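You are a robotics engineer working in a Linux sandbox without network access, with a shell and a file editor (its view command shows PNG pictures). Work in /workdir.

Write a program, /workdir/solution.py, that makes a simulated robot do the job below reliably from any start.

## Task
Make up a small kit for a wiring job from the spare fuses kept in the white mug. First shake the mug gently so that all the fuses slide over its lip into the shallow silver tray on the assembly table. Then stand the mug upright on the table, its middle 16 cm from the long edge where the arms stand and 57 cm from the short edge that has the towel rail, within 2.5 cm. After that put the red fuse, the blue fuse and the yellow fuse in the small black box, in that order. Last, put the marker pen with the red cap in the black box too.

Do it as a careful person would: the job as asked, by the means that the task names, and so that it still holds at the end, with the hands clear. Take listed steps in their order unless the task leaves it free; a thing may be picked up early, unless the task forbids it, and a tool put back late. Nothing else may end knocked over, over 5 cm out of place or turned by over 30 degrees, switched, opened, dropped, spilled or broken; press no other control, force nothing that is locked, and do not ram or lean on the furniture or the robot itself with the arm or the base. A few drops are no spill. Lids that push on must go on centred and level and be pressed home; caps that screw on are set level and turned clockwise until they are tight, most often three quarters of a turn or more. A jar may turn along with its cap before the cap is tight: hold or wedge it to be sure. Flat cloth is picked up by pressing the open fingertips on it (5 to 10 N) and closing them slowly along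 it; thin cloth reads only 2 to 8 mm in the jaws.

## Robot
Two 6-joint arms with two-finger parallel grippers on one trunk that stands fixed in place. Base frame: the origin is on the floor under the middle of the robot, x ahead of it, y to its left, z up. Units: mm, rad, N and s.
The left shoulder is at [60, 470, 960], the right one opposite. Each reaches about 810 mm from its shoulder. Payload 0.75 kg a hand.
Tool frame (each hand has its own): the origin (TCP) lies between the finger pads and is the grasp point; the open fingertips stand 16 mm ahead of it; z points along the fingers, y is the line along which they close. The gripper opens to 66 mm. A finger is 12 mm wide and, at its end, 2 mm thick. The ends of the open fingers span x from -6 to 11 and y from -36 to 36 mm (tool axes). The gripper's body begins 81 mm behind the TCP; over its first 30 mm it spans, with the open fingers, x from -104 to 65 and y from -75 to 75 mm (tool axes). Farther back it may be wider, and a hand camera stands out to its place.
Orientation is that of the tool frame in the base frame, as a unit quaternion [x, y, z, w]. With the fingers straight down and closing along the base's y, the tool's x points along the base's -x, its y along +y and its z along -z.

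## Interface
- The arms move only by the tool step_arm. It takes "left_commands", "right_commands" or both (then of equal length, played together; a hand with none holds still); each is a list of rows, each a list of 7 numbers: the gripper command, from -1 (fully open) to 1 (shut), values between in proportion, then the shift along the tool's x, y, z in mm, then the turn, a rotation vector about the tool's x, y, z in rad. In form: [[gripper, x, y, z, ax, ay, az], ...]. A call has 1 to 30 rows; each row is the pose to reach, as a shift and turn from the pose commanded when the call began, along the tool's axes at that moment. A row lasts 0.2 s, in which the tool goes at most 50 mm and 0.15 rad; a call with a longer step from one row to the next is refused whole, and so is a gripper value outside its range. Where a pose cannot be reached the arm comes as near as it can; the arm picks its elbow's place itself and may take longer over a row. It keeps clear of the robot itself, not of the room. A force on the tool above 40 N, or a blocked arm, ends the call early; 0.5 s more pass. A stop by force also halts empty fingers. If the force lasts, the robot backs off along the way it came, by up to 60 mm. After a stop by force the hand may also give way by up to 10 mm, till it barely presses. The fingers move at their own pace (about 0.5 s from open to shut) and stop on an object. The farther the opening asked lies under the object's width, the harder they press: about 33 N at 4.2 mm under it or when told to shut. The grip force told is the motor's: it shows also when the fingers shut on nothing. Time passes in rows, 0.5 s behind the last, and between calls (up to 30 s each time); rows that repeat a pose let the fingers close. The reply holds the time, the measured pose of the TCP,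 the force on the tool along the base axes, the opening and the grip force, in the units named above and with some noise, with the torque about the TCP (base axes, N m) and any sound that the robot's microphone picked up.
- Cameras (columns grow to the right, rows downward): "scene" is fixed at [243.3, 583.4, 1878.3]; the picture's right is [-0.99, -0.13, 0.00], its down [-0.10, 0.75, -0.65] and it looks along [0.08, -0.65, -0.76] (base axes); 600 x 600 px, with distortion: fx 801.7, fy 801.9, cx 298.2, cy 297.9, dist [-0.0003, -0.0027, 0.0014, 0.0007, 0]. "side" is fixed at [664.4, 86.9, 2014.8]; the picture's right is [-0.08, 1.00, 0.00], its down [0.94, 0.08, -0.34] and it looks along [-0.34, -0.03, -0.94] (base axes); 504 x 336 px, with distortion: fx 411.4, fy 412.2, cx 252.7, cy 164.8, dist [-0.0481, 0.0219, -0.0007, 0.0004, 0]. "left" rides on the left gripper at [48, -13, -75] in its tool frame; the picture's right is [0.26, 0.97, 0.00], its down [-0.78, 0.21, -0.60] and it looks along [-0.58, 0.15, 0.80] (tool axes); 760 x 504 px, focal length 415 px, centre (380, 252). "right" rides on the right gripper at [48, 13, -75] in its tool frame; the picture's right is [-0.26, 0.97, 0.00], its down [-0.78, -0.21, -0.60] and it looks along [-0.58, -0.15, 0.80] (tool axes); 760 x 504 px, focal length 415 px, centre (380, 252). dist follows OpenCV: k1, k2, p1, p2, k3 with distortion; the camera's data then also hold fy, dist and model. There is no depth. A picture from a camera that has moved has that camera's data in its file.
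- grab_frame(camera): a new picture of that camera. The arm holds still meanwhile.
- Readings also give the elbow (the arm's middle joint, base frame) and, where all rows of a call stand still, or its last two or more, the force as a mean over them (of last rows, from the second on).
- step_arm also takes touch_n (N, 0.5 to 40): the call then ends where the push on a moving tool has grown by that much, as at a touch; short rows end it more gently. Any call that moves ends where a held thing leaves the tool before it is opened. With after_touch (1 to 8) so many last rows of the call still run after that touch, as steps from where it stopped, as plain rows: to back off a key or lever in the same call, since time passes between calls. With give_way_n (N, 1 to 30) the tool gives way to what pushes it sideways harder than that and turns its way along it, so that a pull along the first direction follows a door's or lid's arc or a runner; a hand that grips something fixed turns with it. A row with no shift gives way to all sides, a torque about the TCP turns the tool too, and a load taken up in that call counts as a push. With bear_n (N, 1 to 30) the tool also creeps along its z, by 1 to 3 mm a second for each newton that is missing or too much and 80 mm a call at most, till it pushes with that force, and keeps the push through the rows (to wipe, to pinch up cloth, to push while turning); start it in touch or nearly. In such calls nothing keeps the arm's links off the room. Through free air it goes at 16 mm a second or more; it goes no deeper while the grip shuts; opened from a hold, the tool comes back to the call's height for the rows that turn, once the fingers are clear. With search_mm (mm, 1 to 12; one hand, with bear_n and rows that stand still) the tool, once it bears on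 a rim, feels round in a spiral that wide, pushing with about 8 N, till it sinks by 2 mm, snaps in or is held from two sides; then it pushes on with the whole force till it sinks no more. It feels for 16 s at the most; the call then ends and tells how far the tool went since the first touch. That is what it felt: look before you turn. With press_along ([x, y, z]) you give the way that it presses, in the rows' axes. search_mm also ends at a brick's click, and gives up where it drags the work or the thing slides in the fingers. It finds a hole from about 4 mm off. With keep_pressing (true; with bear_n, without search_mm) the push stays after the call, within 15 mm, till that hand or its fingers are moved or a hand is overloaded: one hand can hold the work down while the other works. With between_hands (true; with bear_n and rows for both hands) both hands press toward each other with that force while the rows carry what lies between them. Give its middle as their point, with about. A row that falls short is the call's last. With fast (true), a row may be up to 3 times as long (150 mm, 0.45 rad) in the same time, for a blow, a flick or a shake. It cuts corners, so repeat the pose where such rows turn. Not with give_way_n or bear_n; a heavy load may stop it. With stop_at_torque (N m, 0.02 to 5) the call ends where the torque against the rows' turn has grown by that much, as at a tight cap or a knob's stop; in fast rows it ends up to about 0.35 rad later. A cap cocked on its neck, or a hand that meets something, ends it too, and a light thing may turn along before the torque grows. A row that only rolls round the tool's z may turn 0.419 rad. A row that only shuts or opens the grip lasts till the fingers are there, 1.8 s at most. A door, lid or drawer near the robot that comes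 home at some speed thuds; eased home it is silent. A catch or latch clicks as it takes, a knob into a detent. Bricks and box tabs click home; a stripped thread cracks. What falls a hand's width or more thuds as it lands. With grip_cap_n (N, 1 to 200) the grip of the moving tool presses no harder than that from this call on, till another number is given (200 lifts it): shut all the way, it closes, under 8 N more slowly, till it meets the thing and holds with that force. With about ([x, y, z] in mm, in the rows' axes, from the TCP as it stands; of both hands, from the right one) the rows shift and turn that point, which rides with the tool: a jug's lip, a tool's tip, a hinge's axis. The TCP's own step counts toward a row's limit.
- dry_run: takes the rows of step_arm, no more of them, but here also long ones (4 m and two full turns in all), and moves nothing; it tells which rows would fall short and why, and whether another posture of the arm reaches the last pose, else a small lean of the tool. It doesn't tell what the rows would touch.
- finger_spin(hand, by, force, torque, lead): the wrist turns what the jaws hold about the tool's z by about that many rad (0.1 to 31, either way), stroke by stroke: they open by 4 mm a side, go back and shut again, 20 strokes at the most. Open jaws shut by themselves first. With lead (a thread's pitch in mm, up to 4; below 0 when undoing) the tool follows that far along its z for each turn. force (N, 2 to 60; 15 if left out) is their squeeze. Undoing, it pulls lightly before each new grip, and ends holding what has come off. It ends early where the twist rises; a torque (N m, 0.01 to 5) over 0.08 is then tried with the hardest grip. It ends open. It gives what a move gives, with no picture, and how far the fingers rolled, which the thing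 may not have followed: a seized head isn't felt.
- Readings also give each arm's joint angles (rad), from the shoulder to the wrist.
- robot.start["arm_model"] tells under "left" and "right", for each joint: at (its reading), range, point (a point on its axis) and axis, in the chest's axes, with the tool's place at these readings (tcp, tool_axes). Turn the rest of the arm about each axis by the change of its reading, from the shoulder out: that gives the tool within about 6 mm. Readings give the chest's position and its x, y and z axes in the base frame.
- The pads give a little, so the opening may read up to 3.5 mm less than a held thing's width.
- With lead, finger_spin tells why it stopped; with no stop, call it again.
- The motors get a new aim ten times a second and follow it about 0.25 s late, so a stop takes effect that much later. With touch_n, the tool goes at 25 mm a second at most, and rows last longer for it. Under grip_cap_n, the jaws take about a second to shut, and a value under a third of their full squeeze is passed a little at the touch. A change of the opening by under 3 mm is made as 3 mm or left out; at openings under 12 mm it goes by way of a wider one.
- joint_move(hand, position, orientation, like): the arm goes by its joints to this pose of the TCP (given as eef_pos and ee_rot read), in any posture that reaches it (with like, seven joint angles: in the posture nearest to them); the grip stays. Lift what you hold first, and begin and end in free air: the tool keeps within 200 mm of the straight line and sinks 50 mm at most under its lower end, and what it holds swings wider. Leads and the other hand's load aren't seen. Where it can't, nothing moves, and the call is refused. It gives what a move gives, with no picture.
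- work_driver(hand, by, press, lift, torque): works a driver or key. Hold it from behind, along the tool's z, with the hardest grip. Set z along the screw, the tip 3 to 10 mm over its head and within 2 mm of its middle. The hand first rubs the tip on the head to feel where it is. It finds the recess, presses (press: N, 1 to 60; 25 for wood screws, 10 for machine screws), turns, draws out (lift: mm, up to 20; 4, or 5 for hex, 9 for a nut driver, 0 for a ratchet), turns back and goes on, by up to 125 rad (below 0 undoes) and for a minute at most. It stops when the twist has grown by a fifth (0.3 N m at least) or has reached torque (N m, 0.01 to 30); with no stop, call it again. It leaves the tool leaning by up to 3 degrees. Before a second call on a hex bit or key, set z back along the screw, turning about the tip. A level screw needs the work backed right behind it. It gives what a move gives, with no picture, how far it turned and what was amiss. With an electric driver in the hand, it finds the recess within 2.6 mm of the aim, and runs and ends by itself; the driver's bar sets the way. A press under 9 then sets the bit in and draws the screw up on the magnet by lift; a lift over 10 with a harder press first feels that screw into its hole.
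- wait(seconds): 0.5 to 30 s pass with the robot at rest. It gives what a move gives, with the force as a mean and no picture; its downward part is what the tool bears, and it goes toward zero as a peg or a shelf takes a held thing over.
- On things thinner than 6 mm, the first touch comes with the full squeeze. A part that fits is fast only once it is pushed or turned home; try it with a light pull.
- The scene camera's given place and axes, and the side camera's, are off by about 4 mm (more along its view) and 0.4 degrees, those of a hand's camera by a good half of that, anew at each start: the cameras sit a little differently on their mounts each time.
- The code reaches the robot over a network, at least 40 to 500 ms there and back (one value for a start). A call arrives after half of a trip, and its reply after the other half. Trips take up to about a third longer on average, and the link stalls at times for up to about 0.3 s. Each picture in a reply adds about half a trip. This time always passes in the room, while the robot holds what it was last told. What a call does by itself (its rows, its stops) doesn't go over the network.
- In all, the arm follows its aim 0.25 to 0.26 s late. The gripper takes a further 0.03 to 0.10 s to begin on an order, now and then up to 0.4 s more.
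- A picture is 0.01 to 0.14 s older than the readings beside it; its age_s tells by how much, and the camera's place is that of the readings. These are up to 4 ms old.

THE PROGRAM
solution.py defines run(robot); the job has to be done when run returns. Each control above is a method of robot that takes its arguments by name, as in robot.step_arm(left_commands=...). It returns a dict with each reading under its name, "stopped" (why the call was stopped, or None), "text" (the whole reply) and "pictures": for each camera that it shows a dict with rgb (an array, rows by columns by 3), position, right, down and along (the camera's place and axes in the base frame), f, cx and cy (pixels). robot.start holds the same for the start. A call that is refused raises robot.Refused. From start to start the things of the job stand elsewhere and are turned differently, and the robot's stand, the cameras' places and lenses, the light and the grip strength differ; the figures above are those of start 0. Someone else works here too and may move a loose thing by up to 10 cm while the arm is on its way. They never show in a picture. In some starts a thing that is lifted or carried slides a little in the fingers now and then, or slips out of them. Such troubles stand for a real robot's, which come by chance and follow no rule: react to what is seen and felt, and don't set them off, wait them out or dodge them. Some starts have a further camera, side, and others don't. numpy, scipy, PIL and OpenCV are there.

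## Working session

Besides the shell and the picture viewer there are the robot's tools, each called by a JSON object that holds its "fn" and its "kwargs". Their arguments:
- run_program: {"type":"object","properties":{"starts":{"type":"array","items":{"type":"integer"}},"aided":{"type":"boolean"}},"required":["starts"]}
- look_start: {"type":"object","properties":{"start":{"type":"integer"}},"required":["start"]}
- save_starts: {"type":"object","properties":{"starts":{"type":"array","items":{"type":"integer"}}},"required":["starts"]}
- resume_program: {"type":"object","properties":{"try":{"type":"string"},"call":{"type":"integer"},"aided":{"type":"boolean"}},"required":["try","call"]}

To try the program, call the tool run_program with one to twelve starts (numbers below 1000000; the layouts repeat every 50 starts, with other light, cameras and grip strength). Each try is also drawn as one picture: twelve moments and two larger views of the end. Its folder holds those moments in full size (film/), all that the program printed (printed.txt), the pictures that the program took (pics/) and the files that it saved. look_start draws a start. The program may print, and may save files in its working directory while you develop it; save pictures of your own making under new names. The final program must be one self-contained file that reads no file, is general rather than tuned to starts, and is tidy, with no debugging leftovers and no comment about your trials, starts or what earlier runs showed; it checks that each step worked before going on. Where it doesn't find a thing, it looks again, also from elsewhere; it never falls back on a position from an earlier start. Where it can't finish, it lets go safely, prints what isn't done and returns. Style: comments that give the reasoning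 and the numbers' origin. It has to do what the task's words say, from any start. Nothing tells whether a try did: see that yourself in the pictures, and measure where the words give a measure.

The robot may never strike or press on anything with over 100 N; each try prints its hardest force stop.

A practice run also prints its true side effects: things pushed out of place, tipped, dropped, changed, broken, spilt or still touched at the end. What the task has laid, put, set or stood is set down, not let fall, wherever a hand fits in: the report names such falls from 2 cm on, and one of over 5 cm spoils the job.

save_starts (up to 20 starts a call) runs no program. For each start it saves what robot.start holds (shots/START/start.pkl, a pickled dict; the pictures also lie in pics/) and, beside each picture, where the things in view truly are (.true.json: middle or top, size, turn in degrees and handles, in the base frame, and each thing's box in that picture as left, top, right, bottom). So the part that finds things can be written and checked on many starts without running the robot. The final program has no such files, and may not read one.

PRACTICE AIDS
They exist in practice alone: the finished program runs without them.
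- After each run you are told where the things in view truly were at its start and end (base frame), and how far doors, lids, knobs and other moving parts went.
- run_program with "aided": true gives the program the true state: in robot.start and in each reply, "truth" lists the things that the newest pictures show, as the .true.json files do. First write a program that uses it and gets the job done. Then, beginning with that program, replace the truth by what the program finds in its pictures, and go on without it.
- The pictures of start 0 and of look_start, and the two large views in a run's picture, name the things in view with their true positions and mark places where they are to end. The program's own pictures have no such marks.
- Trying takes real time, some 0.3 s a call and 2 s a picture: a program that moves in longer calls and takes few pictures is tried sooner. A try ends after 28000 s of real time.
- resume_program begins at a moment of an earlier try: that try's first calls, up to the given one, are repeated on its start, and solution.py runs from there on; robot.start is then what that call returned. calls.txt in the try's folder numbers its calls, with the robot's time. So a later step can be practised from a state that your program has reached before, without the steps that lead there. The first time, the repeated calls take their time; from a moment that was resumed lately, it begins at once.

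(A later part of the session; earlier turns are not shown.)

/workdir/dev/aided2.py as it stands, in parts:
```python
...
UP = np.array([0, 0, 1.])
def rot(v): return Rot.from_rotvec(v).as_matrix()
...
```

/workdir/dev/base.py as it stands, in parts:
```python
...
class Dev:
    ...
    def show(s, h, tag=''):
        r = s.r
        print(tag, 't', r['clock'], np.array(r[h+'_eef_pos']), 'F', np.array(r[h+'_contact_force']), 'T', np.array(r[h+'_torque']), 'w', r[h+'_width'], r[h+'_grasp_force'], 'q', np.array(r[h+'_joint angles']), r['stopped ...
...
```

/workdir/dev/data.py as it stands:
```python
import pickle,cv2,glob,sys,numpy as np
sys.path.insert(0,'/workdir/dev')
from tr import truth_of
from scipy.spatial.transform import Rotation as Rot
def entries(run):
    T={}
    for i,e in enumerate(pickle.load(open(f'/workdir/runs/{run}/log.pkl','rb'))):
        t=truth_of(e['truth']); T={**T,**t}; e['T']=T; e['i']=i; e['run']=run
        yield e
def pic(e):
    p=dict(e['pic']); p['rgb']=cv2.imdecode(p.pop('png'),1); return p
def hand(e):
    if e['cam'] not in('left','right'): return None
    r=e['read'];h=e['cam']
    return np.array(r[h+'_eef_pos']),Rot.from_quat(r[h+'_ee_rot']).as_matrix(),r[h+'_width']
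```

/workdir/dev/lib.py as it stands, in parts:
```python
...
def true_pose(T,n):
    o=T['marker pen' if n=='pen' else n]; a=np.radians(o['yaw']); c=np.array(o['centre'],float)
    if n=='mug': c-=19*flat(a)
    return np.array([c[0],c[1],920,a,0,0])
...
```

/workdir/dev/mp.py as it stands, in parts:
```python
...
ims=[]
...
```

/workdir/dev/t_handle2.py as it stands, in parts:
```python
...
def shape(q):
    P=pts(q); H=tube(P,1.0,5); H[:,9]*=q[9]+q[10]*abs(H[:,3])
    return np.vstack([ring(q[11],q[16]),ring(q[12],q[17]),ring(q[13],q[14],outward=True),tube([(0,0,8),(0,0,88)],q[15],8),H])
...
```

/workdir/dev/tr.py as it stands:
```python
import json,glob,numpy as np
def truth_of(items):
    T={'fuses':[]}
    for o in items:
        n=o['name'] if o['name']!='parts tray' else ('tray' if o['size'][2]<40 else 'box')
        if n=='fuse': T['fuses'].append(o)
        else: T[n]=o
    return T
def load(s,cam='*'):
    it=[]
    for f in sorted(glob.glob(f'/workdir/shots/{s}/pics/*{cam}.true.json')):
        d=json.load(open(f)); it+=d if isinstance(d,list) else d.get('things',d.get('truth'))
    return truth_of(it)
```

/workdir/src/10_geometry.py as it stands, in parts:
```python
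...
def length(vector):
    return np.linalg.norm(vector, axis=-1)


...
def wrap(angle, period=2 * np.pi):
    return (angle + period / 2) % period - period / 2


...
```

View /workdir/start0/pics/000_scene.png

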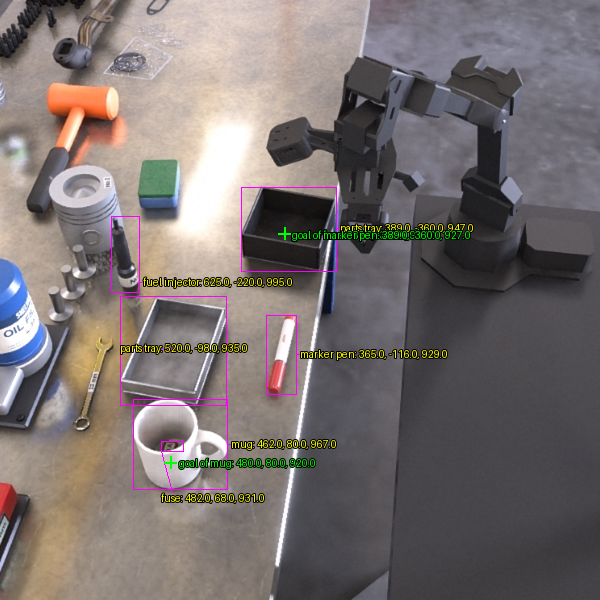

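```bash
cd /workdir && cat dev/mp.py dev/mont.py && cat > dev/show.py <<'EOF'
import sys
from lib import *
# show.py out cols scale run:tag[:k] ...
out,cols,sc=sys.argv[1],int(sys.argv[2]),float(sys.argv[3]); ims=[]
for a in sys.argv[4:]:
    p=a.split(':'); es=[e for e in entries(p[0]) if e['tag']==p[1] or str(e['i'])==p[1]]
    if len(p)>2: es=[es[int(p[2])]]
    for e in es:
        im=np.ascontiguousarray(pic(e)['rgb'][...,::-1]); im=cv2.resize(im,None,fx=sc,fy=sc,interpolation=cv2.INTER_AREA)
        cv2.putText(im,f"{p[0]} {e['i']} {e['tag']}",(3,14),0,0.45,(0,255,0),1); ims.append(im)
H=max(i.shape[0] for i in ims);W=max(i.shape[1] for i in ims)
M=np.zeros((H*((len(ims)+cols-1)//cols),W*cols,3),np.uint8)
for k,i in enumerate(ims): M[k//cols*H:k//cols*H+i.shape[0],k%cols*W:k%cols*W+i.shape[1]]=i
cv2.imwrite(out,M)
EOF
cd dev && export OMP_NUM_THREADS=1 OPENBLAS_NUM_THREADS=1 && python show.py ../v/a.png 4 0.5 011_start0:corner_far 011_start0:corner_near 011_start1:corner_far 011_start1:corner_near 011_start5:corner_far 011_start5:corner_near 011_start17:corner_far 011_start17:corner_near 011_start34:corner_far 011_start34:corner_near 011_start2:corner_far 011_start2:corner_near && python show.py ../v/b.png 3 0.66 011_start2:tray_far:0 011_start2:fuse_hover:0 011_start2:fuse_lifted:0 011_start4:tray_far:0 011_start4:fuse_hover:0 011_start4:fuse_lifted:0 011_start6:tray_far:0 011_start6:fuse_hover:0 011_start6:fuse_lifted:0; python - <<'EOF'
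from data import *
print([(e['i'],e['tag'],e['cam'][0]) for e in entries('011_start2')])
EOF
```

```text
import sys,cv2,glob,os
sys.path.insert(0,'/workdir/dev')
from mont import mont
# usage: mp.py out cols scale files...
out,cols,sc=sys.argv[1],int(sys.argv[2]),float(sys.argv[3])
ims=[]
for f in sys.argv[4:]:
    im=cv2.imread(f)
    im=cv2.resize(im,None,fx=sc,fy=sc,interpolation=cv2.INTER_AREA if sc<1 else cv2.INTER_CUBIC)
    cv2.putText(im,os.path.basename(f)[:-4],(5,18),0,0.55,(0,255,255),2)
    ims.append(im)
cv2.imwrite(out,mont(ims,cols))
import pickle,sys,numpy as np,cv2
def mont(ims,cols):
    h=max(i.shape[0] for i in ims); w=max(i.shape[1] for i in ims)
    rows=(len(ims)+cols-1)//cols
    o=np.zeros((rows*h,cols*w,3),np.uint8)
    for k,i in enumerate(ims):
        o[k//cols*h:k//cols*h+i.shape[0],k%cols*w:k%cols*w+i.shape[1]]=i
    return o
if __name__=='__main__':
    cam=sys.argv[1]; ss=[int(x) for x in sys.argv[2].split(',')]; cols=int(sys.argv[3]); sc=float(sys.argv[4])
    ims=[]
    for s in ss:
        d=pickle.load(open(f'shots/{s}/start.pkl','rb'))
        im=np.ascontiguousarray(d['pictures'][cam]['rgb'][...,::-1])
        im=cv2.resize(im,None,fx=sc,fy=sc,interpolation=cv2.INTER_AREA if sc<1 else cv2.INTER_CUBIC)
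        cv2.putText(im,str(s),(5,20),0,0.7,(0,255,255),2)
        ims.append(im)
    cv2.imwrite(sys.argv[5],mont(ims,cols))
[(0, 'start', 's'), (1, 'corner_far', 'l'), (2, 'corner_near', 'l'), (3, 'mug_far', 'l'), (4, 'mug_mid', 'l'), (5, 'mug_near', 'l'), (6, 'mug_at', 'l'), (7, 'mug_gripped', 'l'), (8, 'mug_lifted', 'l'), (9, 'mug_lifted', 's'), (10, 'carry', 's'), (11, 'tilted', 's'), (12, 'tilted', 'l'), (13, 'shake', 's'), (14, 'shake', 's'), (15, 'shake', 's'), (16, 'shake', 's'), (17, 'mug_over', 's'), (18, 'mug_over', 'l'), (19, 'mug_down', 'l'), (20, 'mug_soft', 'l'), (21, 'mug_open', 'l'), (22, 'mug_after', 'l'), (23, 'poured', 's'), (24, 'tray_far', 'r'), (25, 'fuse_hover', 'r'), (26, 'fuse_at', 'r'), (27, 'fuse_lifted', 'r'), (28, 'box_far', 'r'), (29, 'box_far', 's'), (30, 'box_hover', 'r'), (31, 'fuse_put', 'r'), (32, 'tray_far', 'r'), (33, 'fuse_hover', 'r'), (34, 'fuse_at', 'r'), (35, 'fuse_lifted', 'r'), (36, 'box_far', 'r'), (37, 'box_hover', 'r'), (38, 'fuse_put', 'r'), (39, 'tray_far', 'r'), (40, 'fuse_hover', 'r'), (41, 'fuse_at', 'r'), (42, 'fuse_lifted', 'r'), (43, 'box_far', 'r'), (44, 'box_hover', 'r'), (45, 'fuse_put', 'r'), (46, 'box_after', 'r'), (47, 'pen_far', 'r'), (48, 'pen_hover', 'r'), (49, 'pen_at', 'r'), (50, 'pen_lifted', 'r'), (51, 'penbox_far', 'r'), (52, 'penbox_hover', 'r'), (53, 'pen_down', 'r'), (54, 'box_after', 'r'), (55, 'end', 's')]
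```

View /workdir/v/a.png

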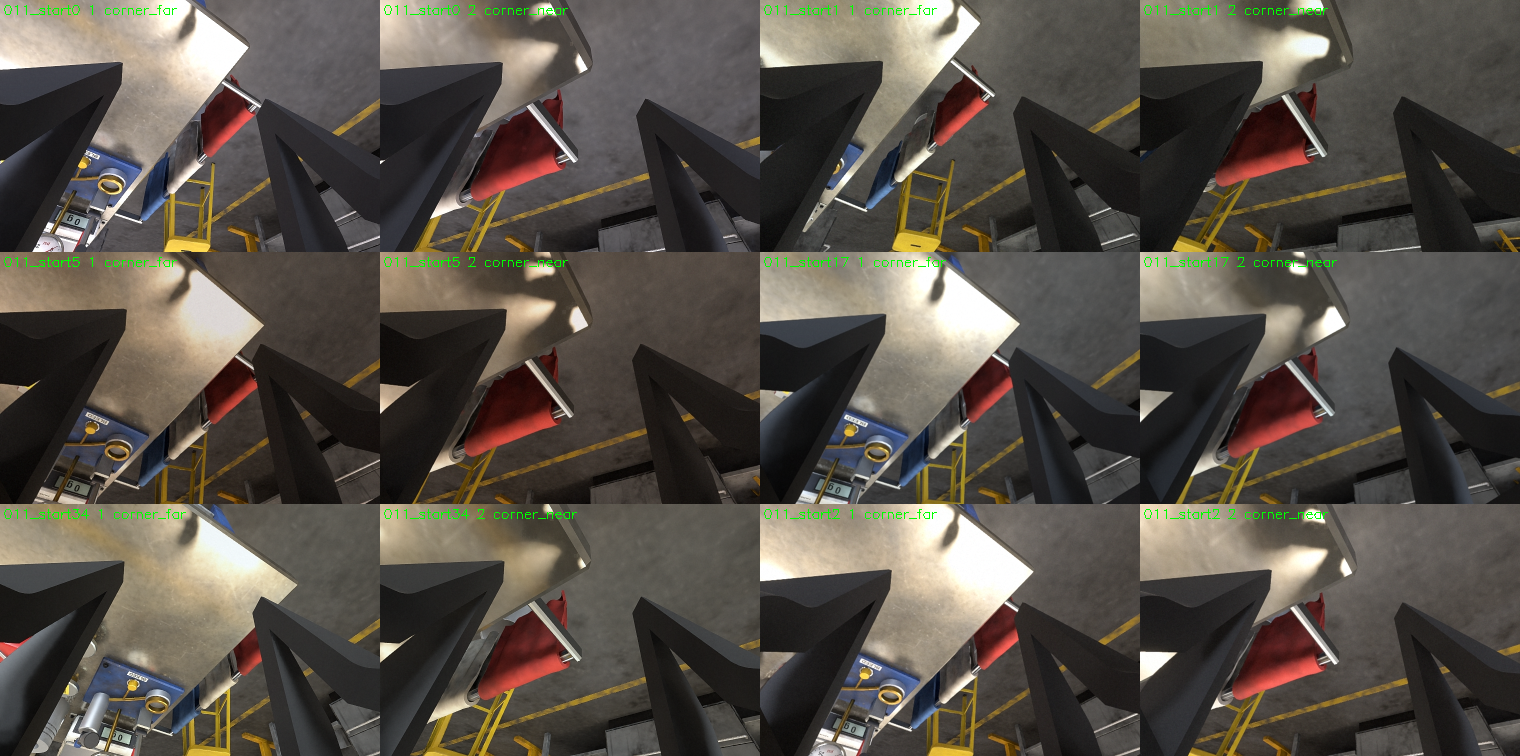

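View /workdir/v/b.png

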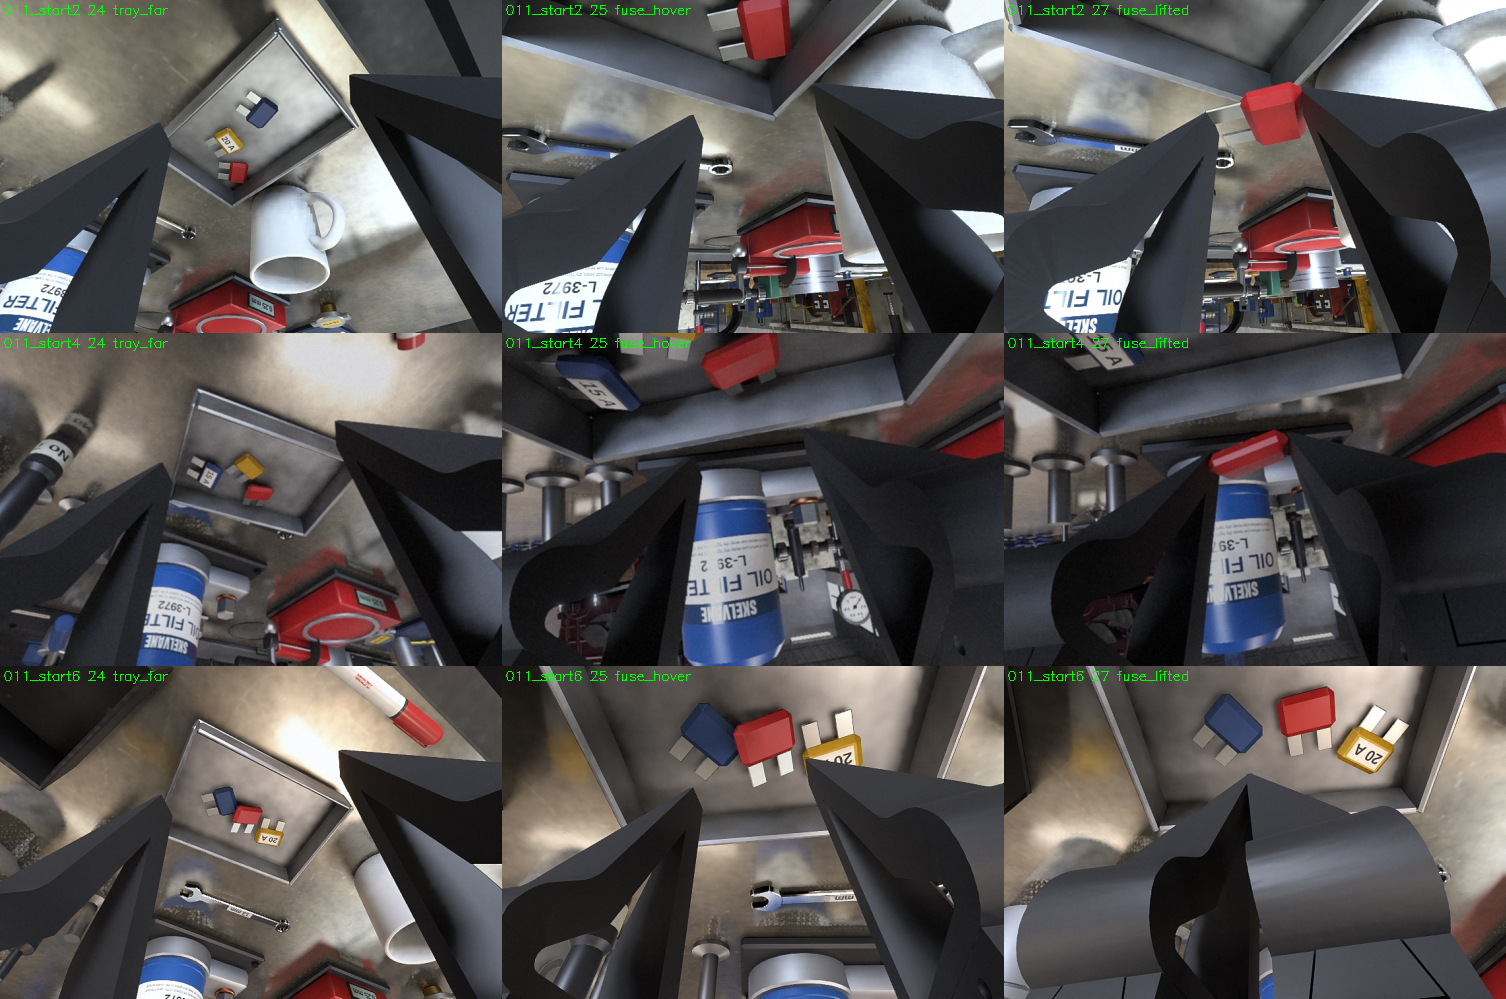

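```bash
cd /workdir/dev && export OMP_NUM_THREADS=1 OPENBLAS_NUM_THREADS=1 && python show.py ../v/a.png 5 0.42 011_start2:3 011_start2:4 011_start2:5 011_start2:6 011_start2:8 011_start2:9 011_start2:12 011_start2:14 011_start2:17 011_start2:18 011_start4:3 011_start4:4 011_start4:5 011_start4:6 011_start4:8 011_start4:9 011_start4:12 011_start4:14 011_start4:17 011_start4:18; python - <<'EOF'
from lib import *
o=[]
for s in range(50):
    T=load(s); top=T['assembly table']['top']; c=np.array([top[0]-412,top[1]+923,920.]); g=c+[160,-570,0]
    t=true_pose(T,'tray'); d=abs(rot(-t[3]*UP)@(g-t[:3]))[:2]-[80,55]
    m=true_pose(T,'mug'); d2=abs(rot(-t[3]*UP)@(m[:3]-t[:3]))[:2]-[80,55]
    p=true_pose(T,'pen'); d3=abs(rot(-p[3]*UP)@(g-p[:3]))[:2]-[68,9]
    o.append([s,length(np.maximum(d,0))-39,length(np.maximum(d2,0))-39,length(np.maximum(d3,0))-39,length(t[:2]-[60,-470]),length(t[:2]-[60,470]),np.degrees(t[3]),np.degrees(wrap(m[3]-np.pi)),length(g[:2]-[60,470]),length(m[:2]-[60,470]),*(m[:2]-g[:2]),t[0]-c[0]])
o=np.array(o); print('s goalgap muggap pengap dR dL tyaw myaw goalL mugL dm'); print(o[np.argsort(-o[:,4])][:10].round()); print(o.min(0).round()); print(o.max(0).round())
EOF
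```

```text
s goalgap muggap pengap dR dL tyaw myaw goalL mugL dm
[[  34.   31.   31.  153.  706.  677.  -76.    0.  595.  596.    1.    0.  147.]
 [  17.   47.   47.  121.  675.  694.  175.    0.  581.  581.    0.    0.  187.]
 [  40.   48.   49.   89.  673.  583.   87.    0.  441.  442.    1.    0.  204.]
 [  38.   59.   59.  107.  670.  666.  -89.    0.  510.  511.    1.    0.  215.]
 [  27.   43.   43.  103.  667.  578.   79.    0.  441.  442.    1.    0.  197.]
 [  11.   43.   43.  112.  654.  551.   82.    0.  441.  442.    1.    0.  165.]
 [  28.   27.   27.  168.  638.  660.  -72.    0.  540.  541.    1.    0.  187.]
 [  30.   58.   59.   86.  623.  660.  174.    0.  540.  541.    1.    0.  176.]
 [  41.   42.   42.  137.  622.  668.  -93.    0.  540.  541.    1.    0.  181.]
 [  23.   18.   18.   99.  619.  650. -131.    0.  540.  541.    1.    0.  166.]]
[   0.   14.   13.   80.  508.  532. -170.    0.  432.  433.    0.   -1.  113.]
[ 49. 152. 152. 246. 706. 731. 179.   0. 595. 596.   1.   0. 215.]
```

View /workdir/v/a.png

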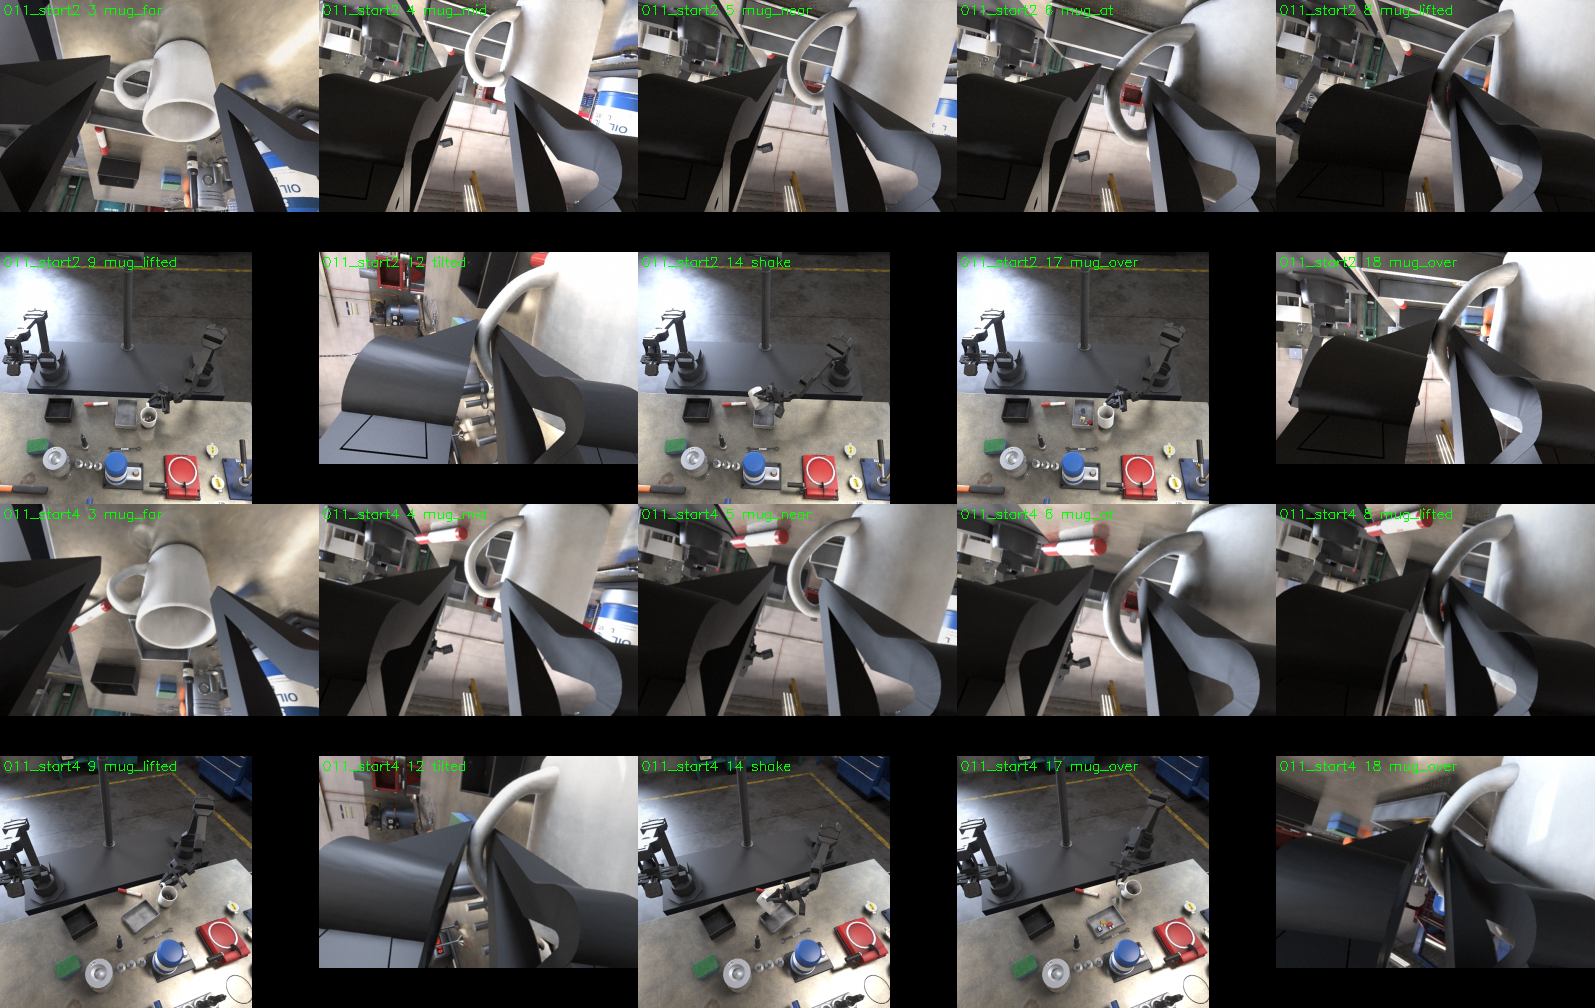

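```bash
cd /workdir && cat dev/t_hand.py dev/t_scene.py dev/lag.py && cat solution.py | head -80 && python - <<'EOF'
import pickle,numpy as np
np.set_printoptions(precision=0,suppress=True,linewidth=200)
d=pickle.load(open('runs/012_start2/joints.pkl','rb')); print(len(d),d[0])
import json
print(open('start0/pics/000_left.json').read())
EOF
```

```text
from lib import *
runs=sys.argv[1].split(','); name=sys.argv[2]; tags=sys.argv[3].split(','); ims=[]
for run in runs:
    cnt={}
    for e in entries(run):
        if e['tag'] not in tags or e['cam']=='scene': continue
        cnt[e['tag']]=cnt.get(e['tag'],0)+1
        if cnt[e['tag']]>int(sys.argv[4]): continue
        v=view_of(e); tp=true_pose(e['T'],name); t=time.time()
        F=search(v,SHAPES[name],tp[:2]+grid(np.arange(-30,31,5),np.arange(-30,31,5)),tp[3]+np.radians([-8,-4,0,4,8]),3)
        p,s,seen=F[0]
        print(run[4:],e['tag'],'err',levelled(v,p)-tp[:3],'yaw %.1f'%np.degrees(wrap(p[3]-tp[3])),'tilt',np.degrees(p[4:]),'s',' '.join('%.2f'%f[1] for f in F),'seen %.2f'%seen,'%.1fs'%(time.time()-t))
        ims.append(draw(v,SHAPES[name],p))
sel=eval(sys.argv[5]) if len(sys.argv)>5 else range(min(6,len(ims)))
cv2.imwrite('../v/a.png',mont([ims[i] for i in sel],2))
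from lib import *
starts=eval(sys.argv[1]); cam=sys.argv[2] if len(sys.argv)>2 else 'scene'
for s in starts:
    st=pickle.load(open(f'/workdir/shots/{s}/start.pkl','rb')); T=load(s)
    t=time.time(); v=View(st['pictures'][cam]); out=f'{s:3d} '
    places=grid(np.arange(200,720,8),np.arange(-560,400,8))
    uv=v.pixels(np.c_[places,np.full(len(places),940)]); places=places[((uv>0)&(uv<v.open.shape[::-1])).all(1)]
    for n,hs in (('mug',np.arange(0,360,20)),('tray',np.arange(0,180,10)),('box',np.arange(0,180,10)),('pen',np.arange(0,360,12))):
        F=search(v,SHAPES[n],places,np.radians(hs)); p=F[0][0]; tp=true_pose(T,n)
        e=p[:2]-tp[:2]; ea=np.degrees(wrap(p[3]-tp[3],np.pi if n in('tray','box') else 2*np.pi))
        o=[f[1] for f in F if length(f[0][:2]-p[:2])>25]
        out+=f'| {n} {e[0]:4.0f} {e[1]:4.0f} {ea:4.0f} s{F[0][1]:.2f}/{max(o+[0]):.2f}'+(' BAD' if length(e)>25 or abs(ea)>10 else '')
    print(out,f'{time.time()-t:.0f}s',flush=True)
import re,sys,numpy as np
for f in sys.argv[1:]:
    print('==',f); prev=None;n=0
    for l in open(f+'/log.txt'):
        m=re.match(r'r (\w*) +t +([\d.]+) at \[(.*?)\] lag \[(.*?)\] F \[(.*?)\]',l)
        if not m: continue
        p,g,F=[np.array(m.group(i).split(),float) for i in(3,4,5)]
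        r=p-[60,-470,0];r[2]=0;D=np.linalg.norm(r);r/=D;t=np.array([-r[1],r[0],0])
        B=np.array([r,t,[0,0,1]])
        aim=p-g
        if prev is not None and 3<n<34: print(f'{m.group(1):6s} r {D:4.0f} z {p[2]:5.0f} daim',np.round(B@(aim-prev[0]),0),'dmeas',np.round(B@(p-prev[1]),1),'lag',np.round(B@g,1),'F',np.round(B@F))
        prev=aim,p;n+=1
import pickle, cv2
import numpy as np
from scipy.spatial.transform import Rotation as Rot
np.set_printoptions(precision=1, suppress=True, linewidth=200)
UP = np.array([0, 0, 1.])
def rot(v): return Rot.from_rotvec(v).as_matrix()
def rv(R): return Rot.from_matrix(R).as_rotvec()
def flat(a): return np.array([np.cos(a), np.sin(a), 0.])
def tool_R(azim, pitch, roll=0.0):
    a, p = np.radians([azim, pitch])
    z = np.array([np.cos(a)*np.cos(p), np.sin(a)*np.cos(p), -np.sin(p)])
    y = np.array([-np.sin(a), np.cos(a), 0.0])
    return np.c_[np.cross(y, z), y, z] @ rot([0, 0, np.radians(roll)])
LOG = []; TXT = open('log.txt', 'w')
def say(*a): print(*a, file=TXT, flush=True)
class Arm:
    def __init__(s, robot, h):
        s.robot, s.h = robot, h; s.r = robot.start; s.g = -1.0
        s.S = np.array([60, 470 if h == 'left' else -470, 960.]); s.aim = s.pose()
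    def pose(s): return np.array(s.r[s.h+'_eef_pos']), Rot.from_quat(s.r[s.h+'_ee_rot']).as_matrix()
    def ik(s, p, R):
        w = p-200*R[:, 2]-s.S
        psi = np.arctan2(w[1], w[0]); r = np.hypot(w[0], w[1]); D = np.hypot(r, w[2])
        if D > 605.8: return None
        a = np.arctan2(r, w[2])
        up = a-np.arccos((305.9**2+D*D-300**2)/(2*305.9*D)); fore = a+np.arccos((300**2+D*D-305.9**2)/(2*300*D))
        W = (rot([0, 0, psi])@rot([0, fore, 0])).T@R
        return np.array([psi, up, fore, np.arctan2(W[1, 2], W[0, 2]), np.arccos(np.clip(W[2, 2], -1, 1)), np.arctan2(W[2, 1], -W[2, 0])])
    def ok(s, p, R):
        q = s.ik(p, R)
        return q is not None and abs(q[3]) < 2.6 and 0.35 < q[4] < 2.15 and abs(q[5]) < 2.9 and q[2]-q[1] > 0.35
    def fk(s, q):
        Z = rot([0, 0, q[0]]); F = Z@rot([0, q[2], 0]); R = F@rot([0, 0, q[3]])@rot([0, q[4], 0])@rot([0, 0, q[5]])
        return s.S+305.9*(Z@rot([0, q[1], 0]))[:, 2]+300*F[:, 2]+200*R[:, 2], R
    def path(s, poses, tag='', hold=1, **kw):
        poses = list(poses)+[poses[-1]]*hold
        while poses:
            part, poses = poses[:30], poses[30:]
            p0, R0 = s.aim
            s.r = s.robot.step_arm(**{s.h+'_commands': [[float(x) for x in (s.g, *(R0.T@(p-p0)), *rv(R0.T@R))] for p, R in part]}, **kw)
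            s.aim = part[-1]
            if s.r['stopped']: s.aim = s.pose(); break
        r = s.r
        say(f"{s.h[0]} {tag:8s} t {r['clock']:6.1f} at", s.pose()[0], 'lag', s.pose()[0]-s.aim[0], 'F', np.array(r[s.h+'_contact_force']), 'w', r[s.h+'_width'], r[s.h+'_grasp_force'], r['stopped'] or '', [l for l in r['text'].split('\n') if not l.startswith(('left', 'right', 'chest', 'clock', 'stopped'))] or '')
        return r['stopped']
    def line(s, p, R=None, step=30, turn=0.1, **kw):
        p = np.array(p, float); p0, R0 = s.aim; R = R0 if R is None else R; w = rv(R0.T@R)
        n = int(max(1, np.ceil(np.linalg.norm(p-p0)/step), np.ceil(np.linalg.norm(w)/turn)))
        return s.path([(p0+(p-p0)*k/n, R0@rot(w*k/n)) for k in range(1, n+1)], **kw)
    def swing(s, p, R, **kw):
        q0, q1 = s.ik(*s.aim), s.ik(np.array(p, float), R)
        if q0 is None or q1 is None: return s.line(p, R, **kw)
        for n in range(2, 200):
            P = [s.fk(q0+(q1-q0)*k/n) for k in range(n+1)]
            if all(np.linalg.norm(a[0]-b[0]) < 40 and np.linalg.norm(rv(a[1].T@b[1])) < 0.12 for a, b in zip(P, P[1:])): break
        return s.path(P[1:], **kw)
    def by(s, d, **kw): return s.line(s.aim[0]+d, **kw)
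    def settle(s, p, n=2):
        for k in range(n):
            e = p-s.pose()[0]
            if np.linalg.norm(e) < 1.5: break
            s.by(e, tag='fix')
    def grip(s, w, n=4, **kw):
        s.g = float(np.clip(1-w/33, -1, 1)); return s.path([s.aim], 'grip', n, **kw)
    def look(s, tag, cam=None):
        cam = cam or s.h
        r = s.robot.grab_frame(camera=cam); p = dict(r['pictures'][cam]); p['png'] = cv2.imencode('.png', p.pop('rgb'))[1]
        LOG.append(dict(tag=tag, cam=cam, pic=p, truth=r['truth'], hand=s.h, read={k: v for k, v in s.r.items() if k not in ('pictures', 'truth')}))
        for o in r['truth']:
            n = o['name'] if o['name'] != 'parts tray' else ('tray' if o['size'][2] < 40 else 'box')
            if n in ('mug', 'tray', 'box', 'marker pen', 'assembly table'):
                if n in T and 'centre' in o and n in ('tray', 'box') and np.abs(np.subtract(T[n]['centre'], o['centre'])).max() > 4: say('   MOVED', n, T[n]['centre'], o['centre'], T[n]['yaw'], o['yaw'])
                T[n] = o
        T['fuses'] = [o for o in r['truth'] if o['name'] == 'fuse']
        say('   look', tag, 'mug', T['mug']['centre'], T['mug']['yaw'], T['mug']['tilt'], 'pen', T['marker pen']['centre'], T['marker pen']['yaw'], [(o['centre'], o['yaw'], o['tilt']) for o in T['fuses']]) if len(T) >= 6 else None
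    def touch(s, z):
        s.by([0, 0, -10], step=3, hold=0, tag='pre')
        return s.line([*s.aim[0][:2], z], step=3, touch_n=5, tag='touch')
    def lean(s, p, azim=None, top=88):
        for pitch in range(top, 30, -3):
72 ('swing', 2.0, array([-0.,  0.,  1.,  0.,  2., -0.]), array([-0.,  0.,  1.,  0.,  2., -0.]), array([-10.,   7.,  -9.]), array([ 0.,  2., -1.]), None, [-0.431, -0.093, 0.0, 1.581, 0.003, 1.66, -0.171])
{"position": [253.8, 458.0, 1269.3], "right": [-0.2542, 0.9671, 0.0007], "down": [0.781, 0.2049, 0.5899], "along": [0.5704, 0.1505, -0.8074], "f": 414.9, "cx": 380.0, "cy": 252.0, "age_s": 0.044}
```

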